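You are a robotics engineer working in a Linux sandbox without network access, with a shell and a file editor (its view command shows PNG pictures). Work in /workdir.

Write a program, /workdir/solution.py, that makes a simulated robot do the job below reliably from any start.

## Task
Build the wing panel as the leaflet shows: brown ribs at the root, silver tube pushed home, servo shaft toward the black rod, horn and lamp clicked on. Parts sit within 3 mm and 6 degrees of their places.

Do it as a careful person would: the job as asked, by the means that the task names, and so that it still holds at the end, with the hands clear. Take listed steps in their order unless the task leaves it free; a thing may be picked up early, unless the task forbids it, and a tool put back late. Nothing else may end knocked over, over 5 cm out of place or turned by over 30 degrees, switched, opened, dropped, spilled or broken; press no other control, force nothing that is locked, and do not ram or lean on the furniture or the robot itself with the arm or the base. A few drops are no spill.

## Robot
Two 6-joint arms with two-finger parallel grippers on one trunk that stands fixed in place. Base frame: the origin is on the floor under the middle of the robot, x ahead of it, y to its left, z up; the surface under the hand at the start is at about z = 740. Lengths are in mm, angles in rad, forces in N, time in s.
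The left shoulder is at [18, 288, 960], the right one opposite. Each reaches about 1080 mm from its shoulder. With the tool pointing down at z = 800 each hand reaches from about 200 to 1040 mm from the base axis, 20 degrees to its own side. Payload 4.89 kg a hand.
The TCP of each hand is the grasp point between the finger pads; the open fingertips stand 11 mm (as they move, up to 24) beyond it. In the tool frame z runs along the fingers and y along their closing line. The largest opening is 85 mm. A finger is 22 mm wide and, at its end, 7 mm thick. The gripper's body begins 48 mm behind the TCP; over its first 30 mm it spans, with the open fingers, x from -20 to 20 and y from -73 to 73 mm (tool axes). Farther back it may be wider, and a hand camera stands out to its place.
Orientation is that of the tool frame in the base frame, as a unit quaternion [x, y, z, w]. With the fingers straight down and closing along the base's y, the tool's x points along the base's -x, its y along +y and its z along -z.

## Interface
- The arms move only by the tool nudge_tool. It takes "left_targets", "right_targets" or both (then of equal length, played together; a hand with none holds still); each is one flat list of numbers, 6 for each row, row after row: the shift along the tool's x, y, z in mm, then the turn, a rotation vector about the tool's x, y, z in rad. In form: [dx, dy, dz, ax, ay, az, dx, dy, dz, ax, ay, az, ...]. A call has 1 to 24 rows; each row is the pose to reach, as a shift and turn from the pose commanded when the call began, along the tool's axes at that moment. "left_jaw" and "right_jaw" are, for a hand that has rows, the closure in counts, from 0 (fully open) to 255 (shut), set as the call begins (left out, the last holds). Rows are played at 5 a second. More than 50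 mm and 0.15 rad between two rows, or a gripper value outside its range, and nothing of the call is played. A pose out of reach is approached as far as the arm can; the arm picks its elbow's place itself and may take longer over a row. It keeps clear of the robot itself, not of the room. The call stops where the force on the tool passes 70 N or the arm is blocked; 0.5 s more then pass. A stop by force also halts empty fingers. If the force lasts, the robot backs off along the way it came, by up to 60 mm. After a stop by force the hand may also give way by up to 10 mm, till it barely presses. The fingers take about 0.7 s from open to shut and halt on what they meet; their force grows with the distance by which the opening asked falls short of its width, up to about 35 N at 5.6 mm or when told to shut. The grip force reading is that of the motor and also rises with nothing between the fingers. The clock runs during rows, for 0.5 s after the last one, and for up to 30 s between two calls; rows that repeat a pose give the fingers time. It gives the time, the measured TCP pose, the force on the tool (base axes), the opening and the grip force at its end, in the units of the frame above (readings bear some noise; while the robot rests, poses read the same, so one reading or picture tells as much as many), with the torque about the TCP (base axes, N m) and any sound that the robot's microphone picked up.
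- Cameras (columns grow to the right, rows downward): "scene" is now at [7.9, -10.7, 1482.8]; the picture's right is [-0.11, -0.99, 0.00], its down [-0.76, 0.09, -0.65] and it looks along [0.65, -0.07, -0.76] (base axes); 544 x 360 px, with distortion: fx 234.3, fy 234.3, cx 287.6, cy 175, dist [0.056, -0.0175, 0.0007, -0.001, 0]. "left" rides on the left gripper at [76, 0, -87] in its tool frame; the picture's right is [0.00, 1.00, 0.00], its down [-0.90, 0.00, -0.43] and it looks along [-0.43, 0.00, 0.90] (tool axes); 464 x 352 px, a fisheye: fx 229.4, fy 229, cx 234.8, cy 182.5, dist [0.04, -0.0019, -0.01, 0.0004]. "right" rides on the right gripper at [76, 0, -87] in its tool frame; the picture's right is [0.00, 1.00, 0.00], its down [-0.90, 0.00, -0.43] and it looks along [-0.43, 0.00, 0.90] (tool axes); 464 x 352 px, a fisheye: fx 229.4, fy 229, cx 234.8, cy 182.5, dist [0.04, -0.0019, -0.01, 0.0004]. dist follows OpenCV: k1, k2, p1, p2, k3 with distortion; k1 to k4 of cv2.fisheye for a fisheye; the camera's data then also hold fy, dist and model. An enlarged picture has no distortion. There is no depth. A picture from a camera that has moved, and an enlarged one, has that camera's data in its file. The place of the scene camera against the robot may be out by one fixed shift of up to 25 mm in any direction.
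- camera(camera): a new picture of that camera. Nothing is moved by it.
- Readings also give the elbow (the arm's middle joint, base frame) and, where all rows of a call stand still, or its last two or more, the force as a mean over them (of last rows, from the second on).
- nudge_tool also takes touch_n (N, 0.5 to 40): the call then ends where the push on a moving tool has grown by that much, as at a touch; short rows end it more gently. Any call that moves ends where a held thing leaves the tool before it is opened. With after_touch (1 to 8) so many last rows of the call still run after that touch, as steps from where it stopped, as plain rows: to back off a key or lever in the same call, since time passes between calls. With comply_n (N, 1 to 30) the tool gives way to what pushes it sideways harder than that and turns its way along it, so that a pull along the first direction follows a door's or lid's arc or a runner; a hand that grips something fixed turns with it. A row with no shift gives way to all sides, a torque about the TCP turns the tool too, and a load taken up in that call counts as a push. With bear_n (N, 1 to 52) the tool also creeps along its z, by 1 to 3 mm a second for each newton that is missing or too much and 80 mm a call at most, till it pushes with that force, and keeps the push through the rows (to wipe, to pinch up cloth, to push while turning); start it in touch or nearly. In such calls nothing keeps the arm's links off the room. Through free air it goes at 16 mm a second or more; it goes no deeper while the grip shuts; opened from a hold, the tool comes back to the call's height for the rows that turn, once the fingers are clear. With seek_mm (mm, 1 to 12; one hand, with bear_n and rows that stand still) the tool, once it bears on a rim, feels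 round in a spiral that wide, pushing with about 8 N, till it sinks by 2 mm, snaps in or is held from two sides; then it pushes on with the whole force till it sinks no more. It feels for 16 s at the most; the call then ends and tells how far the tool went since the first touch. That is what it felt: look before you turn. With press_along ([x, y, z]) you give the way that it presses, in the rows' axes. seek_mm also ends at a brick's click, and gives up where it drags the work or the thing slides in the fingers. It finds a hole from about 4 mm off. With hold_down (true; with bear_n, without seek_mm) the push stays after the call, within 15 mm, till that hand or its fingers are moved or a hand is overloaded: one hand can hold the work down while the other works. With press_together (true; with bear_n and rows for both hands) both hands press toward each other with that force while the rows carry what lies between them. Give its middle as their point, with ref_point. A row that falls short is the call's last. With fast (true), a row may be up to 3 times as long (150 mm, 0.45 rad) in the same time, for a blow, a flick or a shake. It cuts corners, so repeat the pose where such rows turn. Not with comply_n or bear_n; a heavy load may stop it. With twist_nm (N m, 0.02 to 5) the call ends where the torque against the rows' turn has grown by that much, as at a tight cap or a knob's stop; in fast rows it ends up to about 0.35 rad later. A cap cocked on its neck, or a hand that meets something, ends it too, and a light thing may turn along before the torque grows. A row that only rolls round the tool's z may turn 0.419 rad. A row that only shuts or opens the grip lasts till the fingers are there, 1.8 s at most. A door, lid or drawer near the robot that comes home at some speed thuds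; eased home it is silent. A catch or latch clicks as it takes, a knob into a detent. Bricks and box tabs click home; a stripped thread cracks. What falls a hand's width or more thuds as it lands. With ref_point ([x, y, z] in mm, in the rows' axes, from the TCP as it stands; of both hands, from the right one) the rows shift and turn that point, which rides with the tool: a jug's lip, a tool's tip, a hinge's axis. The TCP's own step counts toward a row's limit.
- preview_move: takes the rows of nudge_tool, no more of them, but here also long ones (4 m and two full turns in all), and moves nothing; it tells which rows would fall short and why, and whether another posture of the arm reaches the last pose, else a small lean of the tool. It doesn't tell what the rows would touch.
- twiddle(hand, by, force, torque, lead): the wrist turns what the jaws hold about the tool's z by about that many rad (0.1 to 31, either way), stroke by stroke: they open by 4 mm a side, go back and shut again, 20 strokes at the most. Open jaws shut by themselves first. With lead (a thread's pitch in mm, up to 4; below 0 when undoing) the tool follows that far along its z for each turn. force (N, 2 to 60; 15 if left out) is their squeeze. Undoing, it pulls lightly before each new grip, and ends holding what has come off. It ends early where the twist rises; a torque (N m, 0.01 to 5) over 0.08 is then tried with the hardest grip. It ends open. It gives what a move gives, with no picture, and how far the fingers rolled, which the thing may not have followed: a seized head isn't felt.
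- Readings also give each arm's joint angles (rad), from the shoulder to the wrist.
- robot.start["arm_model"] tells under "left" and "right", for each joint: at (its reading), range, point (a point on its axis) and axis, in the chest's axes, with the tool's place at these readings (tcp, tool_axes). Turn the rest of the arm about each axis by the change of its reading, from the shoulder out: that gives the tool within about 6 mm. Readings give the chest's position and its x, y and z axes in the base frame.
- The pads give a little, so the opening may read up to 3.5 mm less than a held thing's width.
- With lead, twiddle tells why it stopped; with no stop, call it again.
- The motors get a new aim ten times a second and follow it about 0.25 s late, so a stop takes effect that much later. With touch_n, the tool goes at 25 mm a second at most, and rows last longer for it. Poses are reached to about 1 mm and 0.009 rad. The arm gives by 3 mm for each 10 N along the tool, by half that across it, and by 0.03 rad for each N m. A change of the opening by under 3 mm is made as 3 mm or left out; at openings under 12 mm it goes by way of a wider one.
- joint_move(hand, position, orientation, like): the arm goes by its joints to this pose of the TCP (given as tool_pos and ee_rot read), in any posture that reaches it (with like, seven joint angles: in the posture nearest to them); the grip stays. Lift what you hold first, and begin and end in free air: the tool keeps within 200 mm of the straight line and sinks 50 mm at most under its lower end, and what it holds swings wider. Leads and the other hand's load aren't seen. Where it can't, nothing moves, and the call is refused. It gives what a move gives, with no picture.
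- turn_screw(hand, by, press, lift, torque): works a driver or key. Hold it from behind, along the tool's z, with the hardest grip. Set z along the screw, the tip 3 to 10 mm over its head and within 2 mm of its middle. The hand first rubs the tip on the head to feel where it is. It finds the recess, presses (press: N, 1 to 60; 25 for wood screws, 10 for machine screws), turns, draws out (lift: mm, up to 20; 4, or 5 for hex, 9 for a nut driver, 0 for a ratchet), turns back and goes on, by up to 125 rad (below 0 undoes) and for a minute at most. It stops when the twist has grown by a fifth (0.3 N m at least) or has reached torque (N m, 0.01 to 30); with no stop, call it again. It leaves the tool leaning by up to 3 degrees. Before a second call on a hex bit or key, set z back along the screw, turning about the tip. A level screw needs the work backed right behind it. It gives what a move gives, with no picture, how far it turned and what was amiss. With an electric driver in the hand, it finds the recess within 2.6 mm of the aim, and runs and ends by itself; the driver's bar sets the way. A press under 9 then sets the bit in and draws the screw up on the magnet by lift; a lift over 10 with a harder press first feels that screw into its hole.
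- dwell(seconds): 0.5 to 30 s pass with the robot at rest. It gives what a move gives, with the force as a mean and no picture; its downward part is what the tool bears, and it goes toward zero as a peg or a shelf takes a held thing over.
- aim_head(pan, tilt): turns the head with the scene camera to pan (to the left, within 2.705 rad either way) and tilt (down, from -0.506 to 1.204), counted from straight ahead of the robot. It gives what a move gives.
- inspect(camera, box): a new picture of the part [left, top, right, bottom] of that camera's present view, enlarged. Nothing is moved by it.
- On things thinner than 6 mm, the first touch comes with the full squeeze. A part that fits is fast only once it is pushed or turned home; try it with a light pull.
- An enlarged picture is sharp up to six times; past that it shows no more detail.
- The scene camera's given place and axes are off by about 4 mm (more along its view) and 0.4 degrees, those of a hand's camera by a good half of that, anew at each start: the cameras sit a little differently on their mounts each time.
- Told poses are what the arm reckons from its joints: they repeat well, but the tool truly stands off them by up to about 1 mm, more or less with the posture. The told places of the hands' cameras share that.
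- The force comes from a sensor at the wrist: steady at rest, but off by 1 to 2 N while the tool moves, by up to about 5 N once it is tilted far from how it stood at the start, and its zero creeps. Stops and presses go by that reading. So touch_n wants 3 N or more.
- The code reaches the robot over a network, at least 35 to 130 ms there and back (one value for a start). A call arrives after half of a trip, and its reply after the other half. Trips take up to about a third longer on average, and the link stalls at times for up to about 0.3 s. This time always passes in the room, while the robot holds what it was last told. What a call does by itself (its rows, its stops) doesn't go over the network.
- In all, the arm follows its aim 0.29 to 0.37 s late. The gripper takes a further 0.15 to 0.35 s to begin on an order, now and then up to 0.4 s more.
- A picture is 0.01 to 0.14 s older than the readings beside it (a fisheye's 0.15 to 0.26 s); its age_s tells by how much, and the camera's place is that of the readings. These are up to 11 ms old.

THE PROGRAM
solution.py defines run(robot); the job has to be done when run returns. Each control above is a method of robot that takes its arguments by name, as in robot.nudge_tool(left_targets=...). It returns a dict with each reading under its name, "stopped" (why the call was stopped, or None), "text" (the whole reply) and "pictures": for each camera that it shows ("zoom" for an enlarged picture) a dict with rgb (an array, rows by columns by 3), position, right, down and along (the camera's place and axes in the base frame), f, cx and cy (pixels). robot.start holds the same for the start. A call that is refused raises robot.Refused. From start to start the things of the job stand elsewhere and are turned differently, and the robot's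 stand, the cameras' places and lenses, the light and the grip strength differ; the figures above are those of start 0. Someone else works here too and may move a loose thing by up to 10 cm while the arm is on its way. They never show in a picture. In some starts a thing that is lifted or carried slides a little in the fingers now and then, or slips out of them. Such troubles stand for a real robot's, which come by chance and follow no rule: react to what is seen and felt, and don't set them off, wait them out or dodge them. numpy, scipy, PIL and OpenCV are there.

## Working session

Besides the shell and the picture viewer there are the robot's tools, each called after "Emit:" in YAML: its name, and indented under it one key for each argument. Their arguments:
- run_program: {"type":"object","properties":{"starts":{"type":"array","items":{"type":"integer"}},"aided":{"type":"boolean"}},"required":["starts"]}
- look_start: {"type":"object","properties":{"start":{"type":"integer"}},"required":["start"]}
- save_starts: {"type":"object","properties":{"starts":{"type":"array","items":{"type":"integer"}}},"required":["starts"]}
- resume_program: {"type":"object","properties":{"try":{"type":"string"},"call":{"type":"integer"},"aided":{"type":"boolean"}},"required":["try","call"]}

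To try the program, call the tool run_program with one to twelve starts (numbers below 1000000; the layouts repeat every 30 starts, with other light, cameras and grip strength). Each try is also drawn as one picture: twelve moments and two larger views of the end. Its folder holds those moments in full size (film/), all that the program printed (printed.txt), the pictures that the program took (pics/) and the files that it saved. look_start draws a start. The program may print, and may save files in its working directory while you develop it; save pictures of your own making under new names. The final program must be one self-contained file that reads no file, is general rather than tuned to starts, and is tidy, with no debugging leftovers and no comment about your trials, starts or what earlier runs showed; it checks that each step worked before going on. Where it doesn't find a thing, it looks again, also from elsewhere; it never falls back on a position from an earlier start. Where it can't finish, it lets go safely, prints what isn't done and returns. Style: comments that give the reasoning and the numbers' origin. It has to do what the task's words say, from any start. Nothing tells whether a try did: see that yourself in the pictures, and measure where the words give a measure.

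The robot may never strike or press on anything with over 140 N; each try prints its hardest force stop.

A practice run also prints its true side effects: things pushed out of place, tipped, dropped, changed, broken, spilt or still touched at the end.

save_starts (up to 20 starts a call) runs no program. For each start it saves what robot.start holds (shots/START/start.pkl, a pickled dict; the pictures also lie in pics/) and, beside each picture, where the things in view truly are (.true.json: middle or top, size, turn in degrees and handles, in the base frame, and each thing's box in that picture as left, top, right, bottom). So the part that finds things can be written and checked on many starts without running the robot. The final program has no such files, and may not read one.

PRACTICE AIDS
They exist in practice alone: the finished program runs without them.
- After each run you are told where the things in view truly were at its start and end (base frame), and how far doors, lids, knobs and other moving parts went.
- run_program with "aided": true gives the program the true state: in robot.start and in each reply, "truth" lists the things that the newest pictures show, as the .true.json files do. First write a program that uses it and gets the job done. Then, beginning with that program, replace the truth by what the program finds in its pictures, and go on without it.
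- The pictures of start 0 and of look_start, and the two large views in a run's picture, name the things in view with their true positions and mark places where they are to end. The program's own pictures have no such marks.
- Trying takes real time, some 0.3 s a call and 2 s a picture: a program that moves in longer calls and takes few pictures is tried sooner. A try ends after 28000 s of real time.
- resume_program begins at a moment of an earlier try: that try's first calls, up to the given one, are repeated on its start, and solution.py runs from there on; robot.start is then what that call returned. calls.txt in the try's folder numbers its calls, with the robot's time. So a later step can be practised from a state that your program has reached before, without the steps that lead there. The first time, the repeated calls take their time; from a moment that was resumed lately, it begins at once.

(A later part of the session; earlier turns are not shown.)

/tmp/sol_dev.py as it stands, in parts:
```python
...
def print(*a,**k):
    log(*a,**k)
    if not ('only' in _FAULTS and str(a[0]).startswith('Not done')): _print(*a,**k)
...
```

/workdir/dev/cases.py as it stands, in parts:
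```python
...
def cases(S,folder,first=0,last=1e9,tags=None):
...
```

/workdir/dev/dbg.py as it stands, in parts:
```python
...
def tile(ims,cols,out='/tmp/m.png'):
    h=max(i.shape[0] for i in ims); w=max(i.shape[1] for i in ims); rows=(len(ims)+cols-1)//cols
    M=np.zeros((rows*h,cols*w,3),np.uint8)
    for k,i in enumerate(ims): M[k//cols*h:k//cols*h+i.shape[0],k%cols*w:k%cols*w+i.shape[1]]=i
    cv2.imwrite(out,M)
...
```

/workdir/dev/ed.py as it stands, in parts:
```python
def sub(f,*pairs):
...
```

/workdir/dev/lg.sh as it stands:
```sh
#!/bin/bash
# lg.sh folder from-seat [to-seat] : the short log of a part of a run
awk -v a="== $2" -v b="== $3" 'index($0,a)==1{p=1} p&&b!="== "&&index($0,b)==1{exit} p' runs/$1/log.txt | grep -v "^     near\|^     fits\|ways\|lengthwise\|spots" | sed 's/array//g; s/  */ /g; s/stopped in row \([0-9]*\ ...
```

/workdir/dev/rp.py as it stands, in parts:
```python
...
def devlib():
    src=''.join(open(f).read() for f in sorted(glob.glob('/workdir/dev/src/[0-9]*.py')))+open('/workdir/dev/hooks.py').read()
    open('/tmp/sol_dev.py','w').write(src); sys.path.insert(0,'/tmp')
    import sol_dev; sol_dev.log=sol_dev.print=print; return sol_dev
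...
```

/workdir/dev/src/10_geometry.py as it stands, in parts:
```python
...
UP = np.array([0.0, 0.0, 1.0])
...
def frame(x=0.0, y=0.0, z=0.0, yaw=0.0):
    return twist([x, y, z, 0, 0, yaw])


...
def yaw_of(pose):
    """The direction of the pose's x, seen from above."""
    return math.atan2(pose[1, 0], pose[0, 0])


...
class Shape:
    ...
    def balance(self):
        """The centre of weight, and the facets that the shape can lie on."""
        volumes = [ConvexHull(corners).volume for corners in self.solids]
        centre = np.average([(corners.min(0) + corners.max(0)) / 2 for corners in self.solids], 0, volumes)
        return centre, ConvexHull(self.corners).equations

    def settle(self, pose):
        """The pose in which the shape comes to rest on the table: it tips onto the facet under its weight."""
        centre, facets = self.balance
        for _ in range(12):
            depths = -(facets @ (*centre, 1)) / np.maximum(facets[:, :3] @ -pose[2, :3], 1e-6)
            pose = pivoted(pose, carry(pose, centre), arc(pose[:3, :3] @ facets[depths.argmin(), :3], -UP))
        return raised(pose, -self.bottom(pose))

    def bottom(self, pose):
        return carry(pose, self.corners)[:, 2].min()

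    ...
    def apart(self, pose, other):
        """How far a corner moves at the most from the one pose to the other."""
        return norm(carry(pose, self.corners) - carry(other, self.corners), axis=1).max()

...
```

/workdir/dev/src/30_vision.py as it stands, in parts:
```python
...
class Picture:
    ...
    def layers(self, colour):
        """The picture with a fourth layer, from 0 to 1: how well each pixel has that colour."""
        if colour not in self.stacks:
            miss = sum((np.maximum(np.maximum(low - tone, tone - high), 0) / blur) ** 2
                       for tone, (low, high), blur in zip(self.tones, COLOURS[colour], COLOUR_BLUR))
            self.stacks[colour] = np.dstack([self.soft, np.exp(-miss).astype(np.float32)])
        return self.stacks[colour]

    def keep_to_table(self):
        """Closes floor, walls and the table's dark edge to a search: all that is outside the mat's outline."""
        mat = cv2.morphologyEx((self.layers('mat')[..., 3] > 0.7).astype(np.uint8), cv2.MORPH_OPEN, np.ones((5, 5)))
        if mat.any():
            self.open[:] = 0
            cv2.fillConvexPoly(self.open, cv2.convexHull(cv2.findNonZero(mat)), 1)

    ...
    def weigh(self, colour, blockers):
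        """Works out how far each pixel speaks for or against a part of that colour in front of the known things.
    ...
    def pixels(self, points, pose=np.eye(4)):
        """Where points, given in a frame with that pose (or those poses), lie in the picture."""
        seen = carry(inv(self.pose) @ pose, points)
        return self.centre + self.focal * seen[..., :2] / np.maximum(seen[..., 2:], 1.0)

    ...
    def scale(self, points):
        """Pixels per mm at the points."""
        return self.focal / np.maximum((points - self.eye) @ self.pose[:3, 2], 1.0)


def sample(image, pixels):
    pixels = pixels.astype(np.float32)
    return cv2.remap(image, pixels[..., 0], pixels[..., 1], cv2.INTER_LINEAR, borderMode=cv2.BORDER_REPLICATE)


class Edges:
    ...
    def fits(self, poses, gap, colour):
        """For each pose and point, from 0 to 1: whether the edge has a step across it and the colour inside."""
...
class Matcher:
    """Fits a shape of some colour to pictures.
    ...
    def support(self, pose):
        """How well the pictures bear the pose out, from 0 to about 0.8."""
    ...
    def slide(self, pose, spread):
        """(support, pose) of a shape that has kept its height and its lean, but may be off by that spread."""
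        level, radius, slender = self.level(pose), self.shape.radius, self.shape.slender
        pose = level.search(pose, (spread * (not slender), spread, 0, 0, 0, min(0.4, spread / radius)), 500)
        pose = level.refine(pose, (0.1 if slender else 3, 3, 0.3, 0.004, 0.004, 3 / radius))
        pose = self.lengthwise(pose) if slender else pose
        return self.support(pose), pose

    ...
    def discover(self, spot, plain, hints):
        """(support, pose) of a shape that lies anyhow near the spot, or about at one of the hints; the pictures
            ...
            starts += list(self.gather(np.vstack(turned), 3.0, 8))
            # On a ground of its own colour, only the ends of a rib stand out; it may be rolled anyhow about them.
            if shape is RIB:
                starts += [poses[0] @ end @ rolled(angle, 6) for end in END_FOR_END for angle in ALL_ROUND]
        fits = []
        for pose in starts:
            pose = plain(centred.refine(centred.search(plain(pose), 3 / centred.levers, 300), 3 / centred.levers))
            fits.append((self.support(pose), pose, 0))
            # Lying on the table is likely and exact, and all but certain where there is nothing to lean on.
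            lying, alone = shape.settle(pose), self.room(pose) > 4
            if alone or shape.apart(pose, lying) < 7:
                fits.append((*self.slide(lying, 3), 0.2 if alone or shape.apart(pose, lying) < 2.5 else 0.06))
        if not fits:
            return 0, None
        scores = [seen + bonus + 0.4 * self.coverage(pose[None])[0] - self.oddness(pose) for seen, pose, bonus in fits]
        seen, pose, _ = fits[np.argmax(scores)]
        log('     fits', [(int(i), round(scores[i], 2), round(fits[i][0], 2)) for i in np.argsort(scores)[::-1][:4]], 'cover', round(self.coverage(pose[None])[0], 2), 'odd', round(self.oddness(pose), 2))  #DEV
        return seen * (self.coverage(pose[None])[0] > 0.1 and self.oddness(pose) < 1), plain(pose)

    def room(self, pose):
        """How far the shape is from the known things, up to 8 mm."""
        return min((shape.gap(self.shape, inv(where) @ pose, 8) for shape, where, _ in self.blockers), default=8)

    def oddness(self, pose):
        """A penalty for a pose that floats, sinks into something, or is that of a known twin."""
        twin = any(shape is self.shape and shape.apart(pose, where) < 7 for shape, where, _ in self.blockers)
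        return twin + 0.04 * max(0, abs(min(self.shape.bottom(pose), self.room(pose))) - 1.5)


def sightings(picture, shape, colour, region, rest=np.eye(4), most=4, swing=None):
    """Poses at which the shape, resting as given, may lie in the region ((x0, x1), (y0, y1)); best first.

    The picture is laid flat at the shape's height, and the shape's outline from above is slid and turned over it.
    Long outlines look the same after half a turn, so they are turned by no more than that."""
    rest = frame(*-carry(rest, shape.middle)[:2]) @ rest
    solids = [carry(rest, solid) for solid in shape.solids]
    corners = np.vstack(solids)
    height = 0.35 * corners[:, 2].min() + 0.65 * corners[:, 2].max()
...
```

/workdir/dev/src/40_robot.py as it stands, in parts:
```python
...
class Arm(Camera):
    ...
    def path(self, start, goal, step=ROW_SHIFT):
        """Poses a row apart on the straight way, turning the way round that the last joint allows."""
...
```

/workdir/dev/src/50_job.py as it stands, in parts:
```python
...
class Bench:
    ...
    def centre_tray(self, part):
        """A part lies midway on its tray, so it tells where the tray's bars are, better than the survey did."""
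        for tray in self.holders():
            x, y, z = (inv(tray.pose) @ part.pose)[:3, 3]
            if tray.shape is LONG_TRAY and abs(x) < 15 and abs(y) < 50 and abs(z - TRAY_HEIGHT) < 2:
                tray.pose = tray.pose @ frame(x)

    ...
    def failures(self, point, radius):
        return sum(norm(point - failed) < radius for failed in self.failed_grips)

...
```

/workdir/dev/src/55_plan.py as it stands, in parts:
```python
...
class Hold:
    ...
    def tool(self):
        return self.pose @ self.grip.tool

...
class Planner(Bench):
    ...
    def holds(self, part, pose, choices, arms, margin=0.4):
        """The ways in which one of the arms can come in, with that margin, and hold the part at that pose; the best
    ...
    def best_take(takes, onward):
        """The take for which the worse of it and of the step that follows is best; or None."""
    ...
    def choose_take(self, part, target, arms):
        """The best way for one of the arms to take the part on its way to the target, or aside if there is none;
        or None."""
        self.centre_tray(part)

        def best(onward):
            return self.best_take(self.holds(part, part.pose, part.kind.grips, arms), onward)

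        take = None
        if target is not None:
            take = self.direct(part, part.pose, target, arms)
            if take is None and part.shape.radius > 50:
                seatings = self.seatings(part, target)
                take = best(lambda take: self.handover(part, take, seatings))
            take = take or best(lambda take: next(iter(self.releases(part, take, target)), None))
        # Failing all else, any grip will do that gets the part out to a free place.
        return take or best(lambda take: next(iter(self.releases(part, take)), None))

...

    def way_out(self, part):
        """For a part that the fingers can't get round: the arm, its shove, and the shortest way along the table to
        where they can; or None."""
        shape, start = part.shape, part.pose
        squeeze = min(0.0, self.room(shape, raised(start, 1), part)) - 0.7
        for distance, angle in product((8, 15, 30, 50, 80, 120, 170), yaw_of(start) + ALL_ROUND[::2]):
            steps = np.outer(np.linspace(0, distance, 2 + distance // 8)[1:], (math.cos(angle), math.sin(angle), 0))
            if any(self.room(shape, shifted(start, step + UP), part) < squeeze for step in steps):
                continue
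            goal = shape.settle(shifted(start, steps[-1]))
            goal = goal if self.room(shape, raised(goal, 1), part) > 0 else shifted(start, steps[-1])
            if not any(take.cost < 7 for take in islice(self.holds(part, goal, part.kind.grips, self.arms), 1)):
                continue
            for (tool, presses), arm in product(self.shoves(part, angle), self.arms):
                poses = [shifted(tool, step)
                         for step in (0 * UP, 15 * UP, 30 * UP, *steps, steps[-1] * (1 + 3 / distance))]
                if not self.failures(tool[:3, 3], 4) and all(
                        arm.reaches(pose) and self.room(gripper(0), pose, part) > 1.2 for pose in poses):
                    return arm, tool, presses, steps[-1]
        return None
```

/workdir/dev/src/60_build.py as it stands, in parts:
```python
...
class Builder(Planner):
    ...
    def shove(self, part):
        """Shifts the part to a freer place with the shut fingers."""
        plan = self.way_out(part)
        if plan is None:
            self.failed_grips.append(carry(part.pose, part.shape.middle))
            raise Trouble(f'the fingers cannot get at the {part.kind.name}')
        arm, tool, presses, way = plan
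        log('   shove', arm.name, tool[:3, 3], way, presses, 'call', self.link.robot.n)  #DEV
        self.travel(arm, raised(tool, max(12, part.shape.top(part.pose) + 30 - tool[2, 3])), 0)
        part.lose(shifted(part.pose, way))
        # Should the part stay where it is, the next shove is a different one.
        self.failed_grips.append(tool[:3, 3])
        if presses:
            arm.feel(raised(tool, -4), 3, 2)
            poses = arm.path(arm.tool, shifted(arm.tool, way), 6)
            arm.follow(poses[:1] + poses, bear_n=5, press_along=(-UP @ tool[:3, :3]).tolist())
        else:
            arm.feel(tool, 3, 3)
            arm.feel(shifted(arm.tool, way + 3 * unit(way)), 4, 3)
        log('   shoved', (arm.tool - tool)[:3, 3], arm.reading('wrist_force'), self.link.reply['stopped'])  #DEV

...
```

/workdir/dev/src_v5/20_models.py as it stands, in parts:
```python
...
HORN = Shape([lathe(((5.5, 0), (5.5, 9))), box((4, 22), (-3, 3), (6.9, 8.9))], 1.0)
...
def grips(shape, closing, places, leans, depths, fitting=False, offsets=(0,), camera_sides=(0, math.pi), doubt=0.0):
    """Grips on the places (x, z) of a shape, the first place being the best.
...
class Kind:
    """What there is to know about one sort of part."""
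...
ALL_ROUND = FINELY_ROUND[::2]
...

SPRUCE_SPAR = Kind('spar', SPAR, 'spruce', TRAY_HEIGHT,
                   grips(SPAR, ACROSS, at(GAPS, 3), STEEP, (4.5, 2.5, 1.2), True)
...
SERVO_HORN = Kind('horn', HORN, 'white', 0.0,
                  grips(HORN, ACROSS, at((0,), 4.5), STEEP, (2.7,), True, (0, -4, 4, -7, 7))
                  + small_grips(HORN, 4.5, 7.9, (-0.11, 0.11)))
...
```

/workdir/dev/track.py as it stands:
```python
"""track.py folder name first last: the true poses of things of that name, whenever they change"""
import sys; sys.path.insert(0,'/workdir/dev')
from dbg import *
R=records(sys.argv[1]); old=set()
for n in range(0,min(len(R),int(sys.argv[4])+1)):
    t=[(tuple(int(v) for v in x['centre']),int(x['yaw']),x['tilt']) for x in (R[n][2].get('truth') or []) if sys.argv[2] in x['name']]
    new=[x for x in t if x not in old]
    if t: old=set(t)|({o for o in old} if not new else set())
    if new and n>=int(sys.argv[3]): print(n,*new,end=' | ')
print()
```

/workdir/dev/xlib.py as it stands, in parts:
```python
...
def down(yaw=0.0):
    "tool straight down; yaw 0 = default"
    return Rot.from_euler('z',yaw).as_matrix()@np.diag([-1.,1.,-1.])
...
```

```bash
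cd /workdir; grep -h "rack" runs/045_start*/log.txt | cut -c1-150; dev/lg.sh 045_start2 "rib 1" "zzz" | cut -c1-210 | grep -v "held\|feel\|placed" | head -90
```

```text
   rack [  74.59 -522.76   -0.     -0.01   -0.09  -25.25] [0.57 0.18 0.61 0.66 0.26 0.63 0.26]
   rack [  70.77 -533.51    0.49    0.16   -0.08    6.38] [0.52 0.14 0.49 0.51 0.14 0.62 0.18]
   rack [  60.81 -556.4     0.52    0.08   -0.12   24.41] [0.51 0.16 0.58 0.61 0.2  0.68 0.17]
   rack [ 164.06 -510.74    0.38    0.16   -0.09   -1.06] [0.49 0.15 0.52 0.51 0.16 0.56 0.2 ]
   rack [  81.68 -506.58    0.23    0.04   -0.21    3.56] [0.51 0.16 0.63 0.64 0.19 0.65 0.15]
   rack [  64.23 -543.8     0.31    0.14   -0.07   -5.85] [0.54 0.16 0.54 0.54 0.16 0.6  0.23]
== rib 1 call 128 t 216.2
 sight [0.28 -0.26 0.09 -0.03 0. -0.01] 0.6
 grasp right [0. 0. 19.] dir [0. 0. -1.] w 4.0 lean 0.0 roll 0.22 cost 0.0 call 135
 closed 3.9 miss [-0.36 -0.04 0.06 -0.16 0.03 -0.13] force [0.8, 0.3, 0.9]
 INJECT
 DROP at [57.03 -387.72 46.95 0.4 -0.19 5.24] width 0.0 call 144
rib 1: the brown rib slipped out of the fingers
 discover [55. -413. 15.] 0.6 (([69.87, -414.27, 5.47]), ([0.98, 0.21, -0.03]), ([-0.2 , 0.9 , -0.39])) call 161
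 sight [-0.06 -1.23 -0.26 0.06 0.03 0.05] 0.6
 sight [1.05 -0.4 0.21 -0.03 -0.03 0.04] 0.61
 grasp right [0. 0. 19.] dir [0. 0. -1.] w 4.0 lean 0.0 roll 0.35 cost 0.0 call 173
 closed 3.9 miss [-0.22 0.04 0.35 -0.05 0.18 0.12] force [0.8, 0.4, 0.7]
 INJECT
 DROP at [47.83 -260.1 49.81 0.06 0. 3.08] width 0.0 call 183
rib 1: the brown rib slipped out of the fingers
 discover [69. -346. 15.] 0.6 (([53.53, -336.86, 37.83]), ([1. , 0.08, -0.05]), ([-0.09, 0.95, -0.31])) call 200
 sight [-0.03 -1.44 -0.32 0. -0.06 -0.05] 0.55
 grasp right [-25. 0. 10.] dir [0. 1. -0.] w 28.0 lean 0.32 roll -0.14 cost 1.4 call 207
 closed 28.1 miss [-0.27 -0.23 -0.36 -0.09 0.03 -0.01] force [0.5, -0.3, 2.0]
 meeting [0.35 2.19 -0.12 5.31 -0.62 0.13] 0.47
 grasp left [25. 0. 19.] dir [0. 0. -1.] w 4.0 lean 0.69 roll 0.52 cost 0.9 call 223
 closed 3.9 miss [-0.34 0.16 0.22 -0.14 -0.26 -0.16] force [0.6, -0.9, 0.2]
== rib 2 call 244 t 392.4
 sight [0.3 -0.34 0.17 -0.03 -0.02 0.04] 0.59
 grasp right [0. 0. 19.] dir [0. 0. -1.] w 4.0 lean 0.0 roll 0.44 cost 0.1 call 253
 closed 3.9 miss [-0.25 -0.02 -0.45 0.18 0.07 -0.09] force [0.6, 0.3, 0.4]
 INJECT
 DROP at [42.01 -222.62 50.5 -0.06 -0.11 2.26] width 0.0 call 263
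rib 2: the brown rib slipped out of the fingers
 discover [68. -337. 15.] 0.56 (([54.39, -330.82, 39.88]), ([0.96, -0.28, 0.]), ([0.28, 0.95, -0.15])) call 280
 sight [0.27 -0.22 0.61 -0.01 -0.11 -0.02] 0.56
 grasp right [-25. 0. 10.] dir [0. 1. -0.] w 28.0 lean 0.15 roll -0.46 cost 0.6 call 287
 closed 28.1 miss [-0.27 0.62 -0.15 0.01 -0.09 0.13] force [1.0, -0.3, 1.2]
 meeting [-0.51 -1.36 -0.11 -1.79 -0.36 0.] 0.39
 grasp left [25. 0. 19.] dir [0. 0. -1.] w 4.0 lean 0.82 roll 0.51 cost 0.9 call 302
 closed 4.7 miss [-0.29 -0.39 -0.19 -0.02 -0. -0.07] force [1.1, -0.4, 0.2]
== rib 3 call 341 t 532.2
 discover [55. -413. 15.] 0.62 (([69.84, -413.85, 5.5]), ([0.98, 0.2 , -0.03]), ([-0.2 , 0.93, -0.31])) call 357
 sight [0.12 -0.2 -0.27 0.07 -0.07 0.] 0.62
 make room None
 shove right [64. -416.61 35.64] [4.68 14.25 0.] True call 361
 shoved [4.62 14.63 -5.76] [-0.6, -1.4, 3.9] None
 discover [54. -414. 15.] 0.63 (([69.73, -413.95, 5.45]), ([0.98, 0.2 , -0.03]), ([-0.21, 0.93, -0.29])) call 383
 sight [0.12 -0.1 -0.07 0.08 -0.05 -0.01] 0.62
 make room None
 shove right [43.07 -420.94 35.84] [4.67 14.26 0.] True call 387
 shoved [5.78 13.69 -5.24] [0.1, -1.2, 1.6] None
 discover [56. -413. 15.] 0.61 (([70.05, -413.65, 5.31]), ([0.98, 0.2 , -0.03]), ([-0.2 , 0.94, -0.29])) call 409
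 sight [0.24 -0.23 0.15 0.08 -0.06 -0.01] 0.62
 make room None
 shove right [85.02 -411.64 34.01] [-1.65 7.83 0.] True call 413
 shoved [-0.85 7.82 -3.31] [0.6, -1.4, 3.7] None
 discover [56. -413. 15.] 0.62 (([70.15, -413.6 , 5.52]), ([0.98, 0.21, -0.03]), ([-0.21, 0.93, -0.31])) call 435
 sight [-0.13 -0.11 -0.27 0.08 -0.03 0.01] 0.62
 make room None
 shove right [22.51 -425.2 36.48] [-1.65 7.83 0.] True call 439
 shoved [-1.99 7.4 -4.36] [0.5, -1.8, 3.7] None
 discover [57. -411. 15.] 0.63 (([69.87, -412.39, 5.75]), ([0.98, 0.21, -0.04]), ([-0.21, 0.93, -0.31])) call 461
 sight [-0.13 -0.01 -0.11 0.07 -0.1 -0.01] 0.63
 make room None
 shove right [105.25 -406.06 33.74] [-5.4 5.91 0.] True call 465
 shoved [-4.78 5.74 -3.6] [2.0, -1.9, 4.2] None
 discover [57. -411. 15.] 0.62 (([69.89, -412.23, 5.35]), ([0.98, 0.22, -0.03]), ([-0.22, 0.93, -0.29])) call 487
 sight [-0.11 -0.12 -0. 0.07 -0.1 -0.03] 0.62
 make room None
 shove right [62.71 -410.03 33.9] [-1.74 7.81 0.] True call 491
 shoved [-1.79 7.89 -3.66] [0.6, -1.8, 3.3] None
 discover [57. -412. 15.] 0.6 (([69.83, -412.65, 4.72]), ([0.98, 0.21, -0.04]), ([-0.21, 0.91, -0.35])) call 513
 sight [-0.07 -1.5 -0.18 0.07 -0.16 -0.03] 0.62
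 make room ('balsa rib', ([62.19, -444.55, 5.96]))
 sight [-0.15 0.23 -0.03 -0.03 0.04 -0.01] 0.7
 grasp right [0. 0. 19.] dir [0. 0. -1.] w 4.0 lean 0.0 roll 0.18 cost 0.3 call 524
 closed 3.9 miss [0.28 0.3 -0.4 -0.01 -0.01 0.18] force [0.6, -0.5, 1.4]
 lay down [220. -620. 0. 0. 0. 90.01] call 528
 discover [59. -412. 15.] 0.62 (([69.92, -412.34, 5.22]), ([0.98, 0.22, -0.03]), ([-0.22, 0.94, -0.26])) call 553
 sight [0.11 -0.2 0.14 0.05 -0.08 -0.07] 0.6
 make room None
 shove right [42.19 -414.6 34.9] [-1.75 7.81 0.] True call 557
 shoved [-1.31 7.68 -3.98] [0.4, -1.4, 3.1] None
 discover [57. -413. 15.] 0.58 (([69.49, -411.99, 5.02]), ([0.98, 0.22, -0.02]), ([-0.22, 0.95, -0.2])) call 579
 sight [0.28 -0.05 0.14 0.02 0.04 0.04] 0.62
 make room None
 shove right [83.4 -404.97 32.69] [5.88 5.43 0.] True call 583
 shoved [6.51 5.51 -2.62] [-1.7, -0.9, 4.0] None
 discover [58. -412. 15.] 0.63 (([69.81, -411.8 , 5.33]), ([0.98, 0.22, -0.04]), ([-0.22, 0.94, -0.26])) call 605
 sight [0.03 -0.11 0.15 0.06 -0.08 -0.02] 0.61
 make room None
 shove right [21.3 -418.8 35.73] [5.88 5.43 0.] True call 609
 shoved [5.42 5.34 -3.92] [-0.7, -0.9, 2.5] None
 discover [61. -411. 15.] 0.62 (([71.81, -410.56, 5.34]), ([0.97, 0.22, -0.04]), ([-0.23, 0.93, -0.28])) call 631
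```

```bash
cd /workdir; dev/lg.sh 045_start7 "== horn" "zzz" | cut -c1-210 | head -60; dev/lg.sh 045_start7 "horn" "zzz" | cut -c1-210 | tail -50
```

```text
 INJECT
 DROP at [-106.42 44.82 61.11 0.01 0.12 28.18] width 0.0 call 802
horn: the horn slipped out of the fingers
 discover [-145. 52. 15.] 0.51 (([-135.91, 54.55, 4.26]), ([0.86, -0.51, -0.]), ([0., 0., -1.])) call 821
 sight [0.32 -0.43 -0.24 0. -0.01 0.36] 0.53
 grasp left [0. -0. 4.5] dir [-0.71 0. 0.71] w 11.0 lean 0.79 roll -0.21 cost 7.3 call 829
 closed 10.8 miss [0.16 -0.12 -0.51 -0.04 -0.1 0.22] force [-1.5, -1.2, 1.4]
 lay down [-140. 76.48 14.39 80.19 -80.19 61.53] call 834
 discover [-143. 48. 15.] 0.5 (([-137.08, 46.28, 4.52]), ([-0.48, -0.87, -0.11]), ([-0.87, 0.49, -0.])) call 861
 sight [-0.5 -0.05 -3.78 -0.17 1.39 0.04] 0.44
 grasp left [-0. 0. 7.9] dir [0.08 -0.7 -0.71] w 27.7 lean 0.79 roll -0.37 cost 6.4 call 869
 closed 27.6 miss [-0.14 0.27 -0.13 0.15 -0.08 0.09] force [-1.3, 1.1, -1.1]
 lay down [-117.42 95.76 2.95 28.43 11.78 43.95] call 873
 discover [-120. 100. 15.] 0.47 (([-109.73, 107.15, 4.5]), ([0.69, 0.73, -0.]), ([-0., -0., -1.])) call 901
 sight [-0.77 0.8 0.01 -0. 0. -2.19] 0.55
 grasp left [-0. 0. 4.5] dir [-0.79 0. 0.61] w 11.0 lean 0.92 roll 0.43 cost 7.8 call 909
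 closed 11.1 miss [-0.24 -0.17 -0.58 -0.06 0.26 0.06] force [0.3, -2.4, -2.6]
 lay down [-140. 16.48 11.99 80.19 -80.19 61.53] call 914
 discover [-144. -8. 15.] 0.46 (([-135.86, -6.66, 4.52]), ([0.38, -0.92, 0.]), ([0., -0., -1.])) call 942
 sight [-0.81 1.42 -0. -0.01 0. -2.] 0.34
 grasp left [-0. 0. 4.5] dir [-0.79 0. 0.61] w 11.0 lean 0.92 roll -0.44 cost 7.7 call 950
 closed 13.5 miss [0.2 0.21 -0.1 -0.06 0.22 -0.2] force [-1.7, -0.3, 1.8]
horn: the fingers did not close on the horn
 discover [-144. -8. 15.] 0.46 (([-135.73, -6.59, 4.46]), ([0.38, -0.92, 0.]), ([0., -0., -1.])) call 975
 discover [103. 28. 15.] 0.28 (([118.64, 29.46, 14.69]), ([-0.84, 0.22, -0.49]), ([-0.53, -0.12, 0.84])) call 983
 discover [122. -365. 15.] 0.32 (([128.83, -366.42, 14.85]), ([0.89, -0.27, -0.36]), ([0.43, 0.27, 0.86])) call 993
 discover [-137. -6. 0.] 0.61 (([-135.97, -6.39, 4.54]), ([0.49, -0.82, -0.31]), ([-0.5 , -0.55, 0.67])) call 1003
 sight [-0.57 0.46 -0.5 -0.01 -0.01 0.02] 0.58
 make room None
 shove left [-149.01 18.24 28.93] [4.09 -6.88 0.] False call 1007
 shoved [5.72 -9.54 -0.04] [-0.6, 0.0, 0.3] None
 discover [-141. -16. 15.] 0.57 (([-133.22, -14.03, 4.65]), ([0.28, -0.91, -0.29]), ([-0.65, -0.41, 0.64])) call 1031
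 sight [-0.44 0.18 -0.36 -0.25 0.53 0.48] 0.56
 make room None
horn: the fingers cannot get at the horn
 discover [-141. -16. 15.] 0.58 (([-133.32, -14.02, 4.73]), ([0.28, -0.91, -0.29]), ([-0.65, -0.41, 0.64])) call 1054
 sight [-0.24 0.26 -0.36 -0.33 0.73 0.67] 0.55
 make room None
horn: the fingers cannot get at the horn
 discover [-141. -15. 15.] 0.44 (([-135.23, -15.05, 4.4]), ([0.02, -1. , -0.]), ([0., -0., 1.])) call 1077
 discover [103. 28. 15.] 0.29 (([117.52, 29.22, 14.4]), ([-0.96, 0.18, -0.24]), ([-0.26, -0.15, 0.95])) call 1085
 discover [119. -366. 15.] 0.33 (([130.84, -365.81, 16.01]), ([0.97, -0.2 , -0.15]), ([-0.21, -0.36, -0.91])) call 1095
 discover [-133. -14. 0.] 0.56 (([-133.14, -13.88, 4.64]), ([0.28, -0.91, -0.29]), ([-0.65, -0.41, 0.64])) call 1105
 sight [-0.41 -0.1 -0.04 -0.35 0.78 0.71] 0.55
 make room None
horn: the fingers cannot get at the horn
FAILED horn 
 placed [-0.16 -0.59 0.04 0. -0.11 -0.02] 0.63
Not done: horn.
OFF: ['servo [-1.6, -1.6, 0.8]']
```

```bash
cd /workdir; dev/lg.sh 045_start2 "rib 3" "zzz" | cut -c1-210 | tail -14; cat dev/cases.py | head -40; python dev/track.py runs/045_start2 "plywood rib" 340 680 2>&1 | tail -22 | cut -c1-200
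```

```text
 grasp right [-58. 0. 10.] dir [0. 1. -0.] w 26.9 lean 0.29 roll 0.15 cost 10.3 call 638
 closed 0.0 miss [0.26 0.19 -1.04 0.07 -0.16 0.23] force [0.1, -0.7, 0.9]
rib 3: the fingers did not close on the brown rib
 refit None [3.58 -4.11 0.06 -0.02 -0.1 0.39] 0.24 0.34
 refit balsa rib [-2.91 0.54 -0.6 0.03 -0.04 0.5] 0.54 0.65
 discover [66. -424. 15.] 0.59 (([78.4 , -424.06, 6.03]), ([0.99, 0.11, 0.]), ([-0.11, 0.96, -0.25])) call 661
 sight [-0.05 -0.17 -0.07 -0. 0.03 0.05] 0.66
 grasp right [58. 0. 10.] dir [0. 1. -0.] w 17.1 lean 0.25 roll 0.06 cost 6.1 call 668
 closed 16.9 miss [0.36 -0.07 0.16 -0.07 -0.06 0.16] force [0.1, -0.7, 1.0]
FAILED rib 3 
given up
 lay down [70. -754. 2.87 -90.01 0. 0.] call 673
Not done: rib 3, rib 4, rib 5, rib 6, rib 7, wing tip, front top spar, rear top spar, trailing edge, black rod, silver tube, servo moun
OFF: []
"""cases.py folder first last [cols] [scale] [tags]: draws the fits that a run made between those calls"""
import sys; sys.path.insert(0,'/workdir/dev')
from rp import *
def cases(S,folder,first=0,last=1e9,tags=None):
    f=open(folder+'/cases.pkl','rb'); files=picfiles(folder)
    while True:
        try: tag,ps,items,extra=S.restore(pickle.load(f),None)
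        except EOFError: return
        if not first<=ps[-1][0]<=last or (tags and tag not in tags) or (not tags and tag=='anchor'): continue
        pictures=[]
        for call,focal,centre,pose,mat,bl in ps:
            pano=f'{folder}/pano_{call}.jpg'; p=S.Picture(cv2.imread(pano if os.path.exists(pano) else files[call])[:,:,::-1].copy(),focal,centre,pose,mat); p.blockers=bl; p.call=call; p.mat=mat; pictures.append(p)
        yield tag,pictures,items,extra
def name(S,sh): return next(k for k,v in vars(S).items() if v is sh)
if __name__=='__main__':
    S=devlib(); a=sys.argv; ims=[]; sc=float(a[5]) if len(a)>5 else 1
    for tag,pictures,items,extra in cases(S,a[1],int(a[2]),int(a[3]),a[6].split(',') if len(a)>6 else None):
        for p in pictures:
            im=None
            for (sh,T,bl),c in list(zip(items,((255,0,255),(0,255,255))))[::-1]: im=draw(S,p,sh,T,im,c,sc,bl)
            if max(p.rgb.shape)>700:
                sh,T,_=items[0]; c=p.pixels([sh.middle],T)[0]*sc; r=int((sh.radius+25)*p.scale(T[:3,3])*sc)
                im=cv2.resize(cv2.getRectSubPix(im,(2*r,2*r),tuple(map(float,c))),(int(464*sc),)*2,interpolation=cv2.INTER_CUBIC)
            cv2.putText(im,f'{p.call} {tag}',(3,14),0,.5,(0,0,255),1); ims.append(im)
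    tile(ims,int(a[4]) if len(a)>4 else 4)
392 ((738, -298, 745), 98, 102) | 393 ((738, -298, 744), 96, 101) | 417 ((738, -298, 744), 95, 101) | 418 ((738, -298, 744), 94, 101) | 419 ((738, -298, 744), 96, 101) | 444 ((738, -297, 745), 103, 10
```

```bash
cd /workdir; python dev/cases.py runs/045_start7 800 1035 6 0.5 discover 2>&1 | tail -12 | cut -c1-200
```

```text
(no output)
```

View /tmp/m.png

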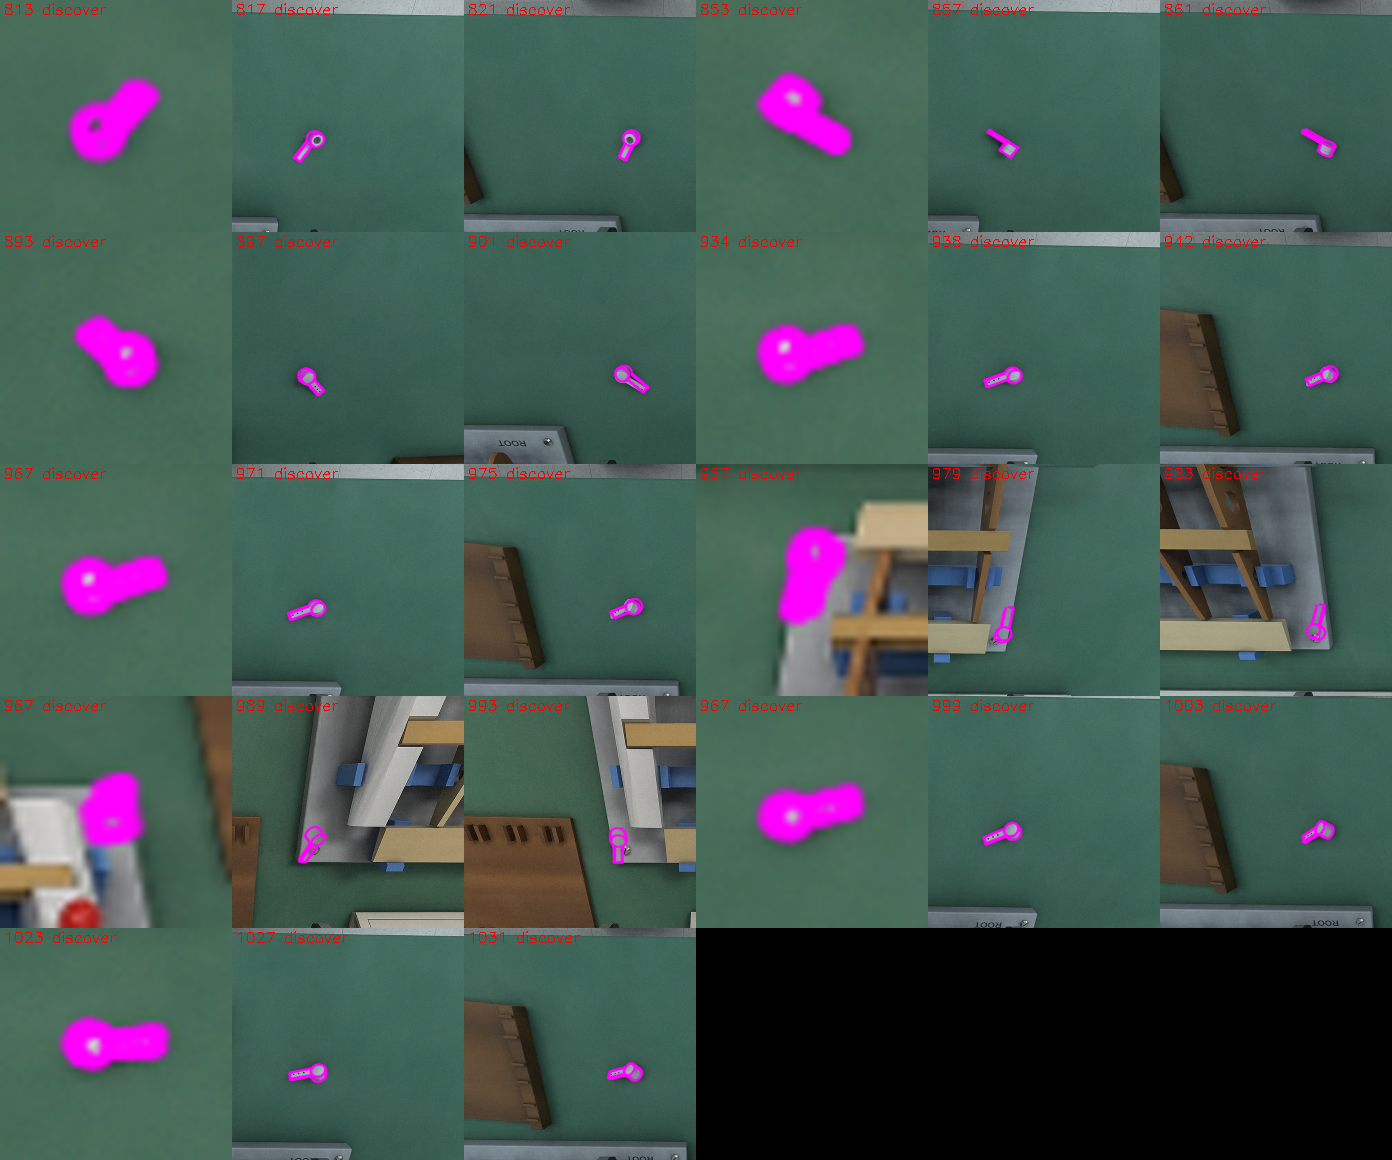

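```bash
cd /workdir; cat > /tmp/z.py <<'EOF'
import sys; sys.path.insert(0,'/workdir/dev')
from cases import *
S=devlib(); ims=[]
for tag,pictures,items,extra in cases(S,'runs/045_start7',800,1040,['discover','sight']):
    sh,T,_=items[0]
    if T[0,3]>0: continue
    for p in pictures:
        if max(p.rgb.shape)>700: continue
        c=p.pixels([sh.middle],T)[0]; r=int(20*p.scale(T[:3,3]))
        im=cv2.resize(cv2.getRectSubPix(p.rgb[:,:,::-1].copy(),(2*r,2*r),tuple(map(float,c))),(190,190),interpolation=cv2.INTER_CUBIC)
        cv2.putText(im,f'{p.call} {tag[:4]} z{T[2,2]:.1f}',(3,14),0,.5,(0,255,255),1); ims.append(im)
tile(ims,7)
EOF
python /tmp/z.py
```

```text
(no output)
```

View /tmp/m.png

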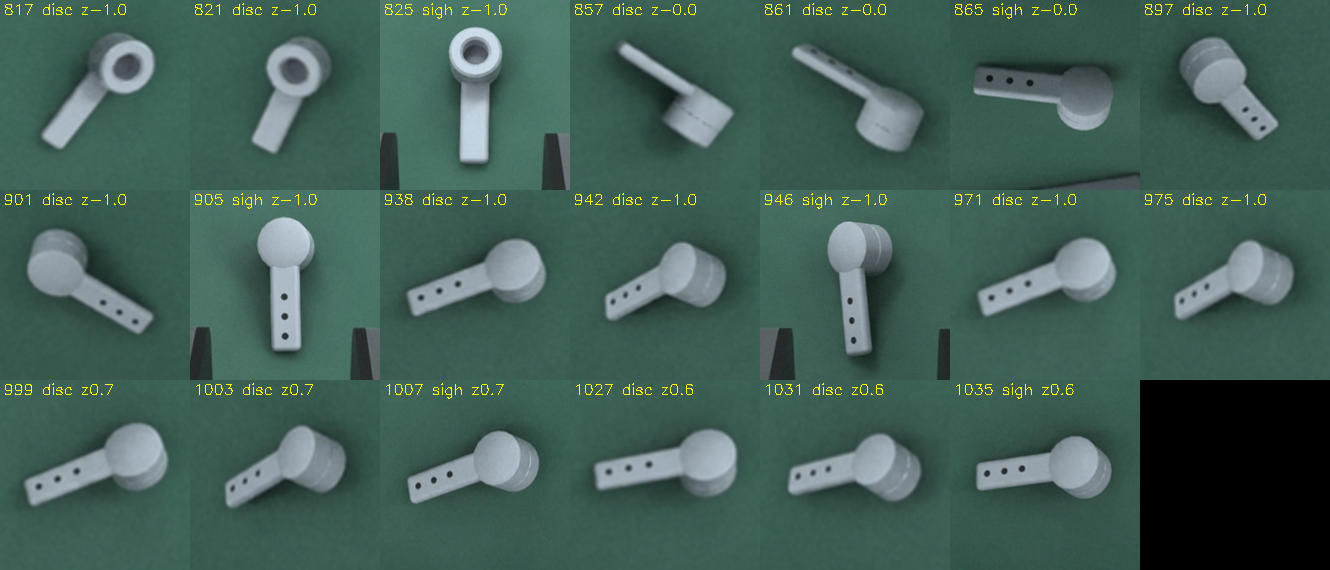

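```bash
cd /workdir; cat > /tmp/e3.py <<'EOF'
import sys,re; sys.path.insert(0,'/workdir/dev')
from ed import sub
sub('30_vision.py',
'''            # Lying on the table is likely and exact, and all but certain where there is nothing to lean on.
            lying, alone = shape.settle(pose), self.room(pose) > 4
            if alone or shape.apart(pose, lying) < 7:
                fits.append((*self.slide(lying, 3), 0.2 if alone or shape.apart(pose, lying) < 2.5 else 0.06))
''','''            # Lying flat is likely and exact, and all but certain where there is nothing to lean on. Only the horn
            # also rests at any angle, on its rim and the tip of its lever.
            lying, alone = shape.settle(pose), self.room(pose) > 4
            if alone or shape.apart(pose, lying) < 7:
                certain = (alone or shape.apart(pose, lying) < 2.5) and shape is not HORN
                fits.append((*self.slide(lying, 3), 0.2 if certain else 0.06))
''',
('    def oddness(self, pose):','def sightings('),
'''    def oddness(self, pose):
        """A penalty for a pose that floats, sinks into something, is that of a known twin, or is upside down."""
        penalty = 0.04 * max(0, abs(min(self.shape.bottom(pose), self.room(pose))) - 1.5)
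        if self.shape is HORN and abs(pose[2, 2]) > 0.6:
            # The hub is white on top, and has its dark bore below.
            upright = pose[2, 2] > 0
            white = [sample(picture.layers('white'), picture.pixels([[9 * upright * UP]], pose))[0, 0, 3]
                     for picture in self.pictures[-2:]]
            penalty += 0.3 * abs(np.mean(white) - upright)
        return penalty + any(shape is self.shape and shape.apart(pose, where) < 7 for shape, where, _ in self.blockers)


''')
sub('20_models.py','''SPRUCE_SPAR = Kind(''','''def level_grips(shape, pose):
    """For a small part that rests askew: from straight above, closing level through its centre of weight."""
    (x, _, z), level = shape.balance[0], inv(pose) @ frame(*pose[:3, 3], yaw_of(pose))
    return [grip for yaw in ALL_ROUND[:12:3]
            for grip in grips(shape, level @ frame(yaw=yaw), [(x, z)], (0,), (5, 3.5, 2), doubt=6)]


SPRUCE_SPAR = Kind(''')
sub('55_plan.py',
'''        self.centre_tray(part)

        def best(onward):
            return self.best_take(self.holds(part, part.pose, part.kind.grips, arms), onward)
''','''        self.centre_tray(part)
        choices = part.kind.grips + (level_grips(part.shape, part.pose) if part.shape.radius < 50 else [])

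        def best(onward):
            return self.best_take(self.holds(part, part.pose, choices, arms), onward)
''',
'    def way_out(self, part):','    def way_out(self, part, may_press):',
'''                if not self.failures(tool[:3, 3], 4) and all(
''','''                if presses <= may_press and not self.failures(tool[:3, 3], 4) and all(
''')
sub('60_build.py','''        plan = self.way_out(part)
''','''        # Fingers that press on a part may just slide over it, so every other time they push from behind.
        plan = self.way_out(part, False) if part.snags % 2 == 0 else None
        plan = plan or self.way_out(part, True)
''')
EOF
python /tmp/e3.py; dev/build.sh; cat dev/rp.py | head -60; ls dev
```

```text
"""rp.py folder state_call upto [cols] [scale] [tags]: replays a part of a run with the present code, drawing the fits"""
import sys,os,glob,importlib.util; sys.path.insert(0,'/workdir/dev')
from dbg import *
def devlib():
    src=''.join(open(f).read() for f in sorted(glob.glob('/workdir/dev/src/[0-9]*.py')))+open('/workdir/dev/hooks.py').read()
    open('/tmp/sol_dev.py','w').write(src); sys.path.insert(0,'/tmp')
    import sol_dev; sol_dev.log=sol_dev.print=print; return sol_dev
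def load(S,folder,call,upto=None,base=0):
    r=Replay(folder,upto); r.n=call-base
    b=S.restore(open(f'{folder}/state_{call}.pkl','rb').read(),r); return b
if __name__=='__main__':
    S=devlib(); folder=sys.argv[1]; call=int(sys.argv[2]); upto=int(sys.argv[3]); cols=int(sys.argv[4]) if len(sys.argv)>4 else 4
    sc=float(sys.argv[5]) if len(sys.argv)>5 else 1; tags=sys.argv[6].split(',') if len(sys.argv)>6 else None
    base=min(int(f.split('_')[-1][:-4]) for f in glob.glob(folder+'/state_*.pkl')); base=base if records(folder)[0][2].get('clock',0)>1 else 0
    b=load(S,folder,call,upto-base,base); ims=[]
    def show(n,tag,pictures,items):
        if tags and tag not in tags: return
        for p in pictures:
            im=None
            for (sh,T,bl),c in zip(items,((255,0,255),(0,255,255))): im=draw(S,p,sh,T,im,c,sc,bl)
            cv2.putText(im,f'{b.link.robot.n+base} {tag}',(3,14),0,.5,(0,0,255),1); ims.append(im)
    S.SHOW[0]=show
    try: b.build()
    except (End,S.Trouble) as e: print(e)
    if ims: tile(ims,cols)
build.sh
calls.py
cases.py
changes.py
dbg.py
disc.py
ed.py
fars.py
hooks.py
lenw.py
lg.sh
lint.py
m_jig.py
m_parts.py
m_parts2.py
m_parts3.py
mont.py
parfit.py
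routes.py
routes2.py
rp.py
src
src_v2
src_v3
src_v4
src_v5
track.py
v1.py
xlib.py
```

```bash
cd /workdir; cat dev/disc.py | head -30; grep -l "horn: " runs/0[34]*/log.txt | head -30
```

```text
"""disc.py folder first last [hint]: runs discover again on a run's recorded searches"""
import sys,time; sys.path.insert(0,'/workdir/dev')
from cases import *
S=devlib(); S.show=lambda *a:None; a=sys.argv; ims=[]
for tag,ps,items,extra in cases(S,a[1],int(a[2]),int(a[3]),['discover']):
    sh,old,bl=items[0]; colour,spot=extra[:2]
    kind=extra[3] if len(extra)>3 else next(k for k in vars(S).values() if isinstance(k,S.Kind) and k.shape is sh)
    if max(ps[0].rgb.shape)<700: ps=ps[1:]
    for p in ps: p.keep_to_table(); p.weigh(colour,bl)
    t=time.time(); m=S.Matcher(ps,sh,colour,bl); seen,pose=m.discover(spot,kind.plain,extra[4] if len(extra)>4 and len(a)>4 else [])
    print(ps[-1].call,kind.name,'old %.2f new %.2f'%(m.support(old),seen),'%.0fs'%(time.time()-t),*([] if pose is None else (S.carry(pose,sh.middle).round(1),pose[:3,0],pose[:3,2])))
    if pose is not None:
        for p in ps[-2:]: im=draw(S,p,sh,pose,None,(255,0,255),.6,bl); cv2.putText(im,f'{p.call}',(3,14),0,.5,(0,0,255),1); ims.append(im)
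if ims: tile(ims,4)
runs/041_start15/log.txt
runs/042_start4/log.txt
runs/045_start7/log.txt
```

```bash
cd /workdir; cat > /tmp/h.py <<'EOF'
import sys,time,glob; sys.path.insert(0,'/workdir/dev')
from cases import *
S=devlib(); S.show=lambda *a:None; S.log=lambda *a,**k:None; ims=[]
for folder in sys.argv[1:]:
  try:
    for tag,ps,items,extra in cases(S,folder,0,1e9,['discover']):
        sh,old,bl=items[0]; colour,spot=extra[:2]
        if sh is not S.HORN or old[2,3]>12 or old[0,3]==0: continue
        for p in ps: p.keep_to_table(); p.weigh(colour,bl)
        m=S.Matcher(ps,sh,colour,bl); seen,pose=m.discover(spot,S.SERVO_HORN.plain,extra[4] if len(extra)>4 else [])
        print(folder[5:],ps[-1].call,'old %.2f'%m.support(old),old[:3,2],'new %.2f'%seen,*([] if pose is None else (pose[:3,2],pose[2,0].round(2))),flush=True)
        p=ps[-1]; c=p.pixels([sh.middle],pose)[0]; r=int(20*p.scale(pose[:3,3]))
        im=cv2.resize(cv2.getRectSubPix(p.rgb[:,:,::-1].copy(),(2*r,2*r),tuple(map(float,c))),(150,150),interpolation=cv2.INTER_CUBIC)
        cv2.putText(im,f'{p.call} z{pose[2,2]:.1f}',(3,14),0,.5,(0,255,255),1); ims.append(im)
  except Exception as e: print(folder,repr(e))
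tile(ims,9)
EOF
grep -l "discover" runs/0[34]*/log.txt | while read f; do awk '/^== horn/{h=1} h&&/discover/{n++} END{if(n)print FILENAME,n}' $f; done; timeout 550 python /tmp/h.py runs/045_start7 runs/044_start15 runs/042_start4 runs/041_start15
```

```text
runs/041_start15/log.txt 14
runs/042_start4/log.txt 1
runs/044_start15/log.txt 5
runs/045_start7/log.txt 14
045_start7 821 old 0.51 [ 0.  0. -1.] new 0.51 [ 0.  0. -1.] -0.0
045_start7 861 old 0.49 [-0.87  0.49 -0.  ] new 0.49 [-0.87  0.49 -0.  ] -0.11
045_start7 901 old 0.47 [-0. -0. -1.] new 0.53 [0.33 0.15 0.93] -0.34
045_start7 942 old 0.46 [ 0. -0. -1.] new 0.58 [-0.55 -0.54  0.64] -0.29
045_start7 975 old 0.46 [ 0. -0. -1.] new 0.59 [-0.48 -0.52  0.71] -0.29
045_start7 1003 old 0.61 [-0.5  -0.55  0.67] new 0.60 [-0.5  -0.55  0.67] -0.31
045_start7 1031 old 0.57 [-0.65 -0.41  0.64] new 0.57 [-0.65 -0.41  0.64] -0.29
045_start7 1054 old 0.58 [-0.65 -0.41  0.64] new 0.58 [-0.53 -0.4   0.75] -0.3
045_start7 1077 old 0.43 [ 0. -0.  1.] new 0.58 [-0.65 -0.41  0.64] -0.29
045_start7 1105 old 0.56 [-0.65 -0.41  0.64] new 0.56 [-0.65 -0.4   0.64] -0.29
044_start15 700 old 0.55 [-0. -0.  1.] new 0.55 [-0. -0.  1.] -0.0
044_start15 738 old 0.52 [ 0. -0.  1.] new 0.52 [ 0. -0.  1.] -0.0
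042_start4 664 old 0.50 [-0.  0.  1.] new 0.56 [-0.11 -0.32  0.94] -0.02
041_start15 1052 old 0.27 [-0.3  -0.14  0.94] new 0.27 [-0.36 -0.06  0.93] -0.34
041_start15 1062 old 0.31 [-0.35 -0.04  0.93] new 0.32 [0.47 0.29 0.83] -0.39
041_start15 1080 old 0.51 [-0.78  0.62 -0.  ] new 0.51 [-0.78  0.62 -0.  ] -0.11
041_start15 1119 old 0.49 [ 0.95 -0.3   0.  ] new 0.49 [ 0.95 -0.3   0.  ] -0.11
041_start15 1144 old 0.31 [-0.3   0.2   0.93] new 0.29 [-0.4  -0.01  0.92] -0.39
041_start15 1154 old 0.49 [ 0.95 -0.3   0.  ] new 0.55 [ 0.93 -0.34  0.14] 0.03
041_start15 1194 old 0.38 [0.35 0.94 0.  ] new 0.44 [0.27 0.89 0.36] -0.17
041_start15 1212 old 0.31 [-0.27  0.04  0.96] new 0.28 [ 0.4  -0.06  0.91] -0.41
041_start15 1222 old 0.41 [0.35 0.94 0.  ] new 0.47 [0.25 0.87 0.42] -0.23
041_start15 1261 old 0.50 [ 0. -0. -1.] new 0.59 [0.05 0.36 0.93] -0.35
041_start15 1302 old 0.44 [ 0. -0.  1.] new 0.51 [-0.09 -0.38  0.92] -0.29
```

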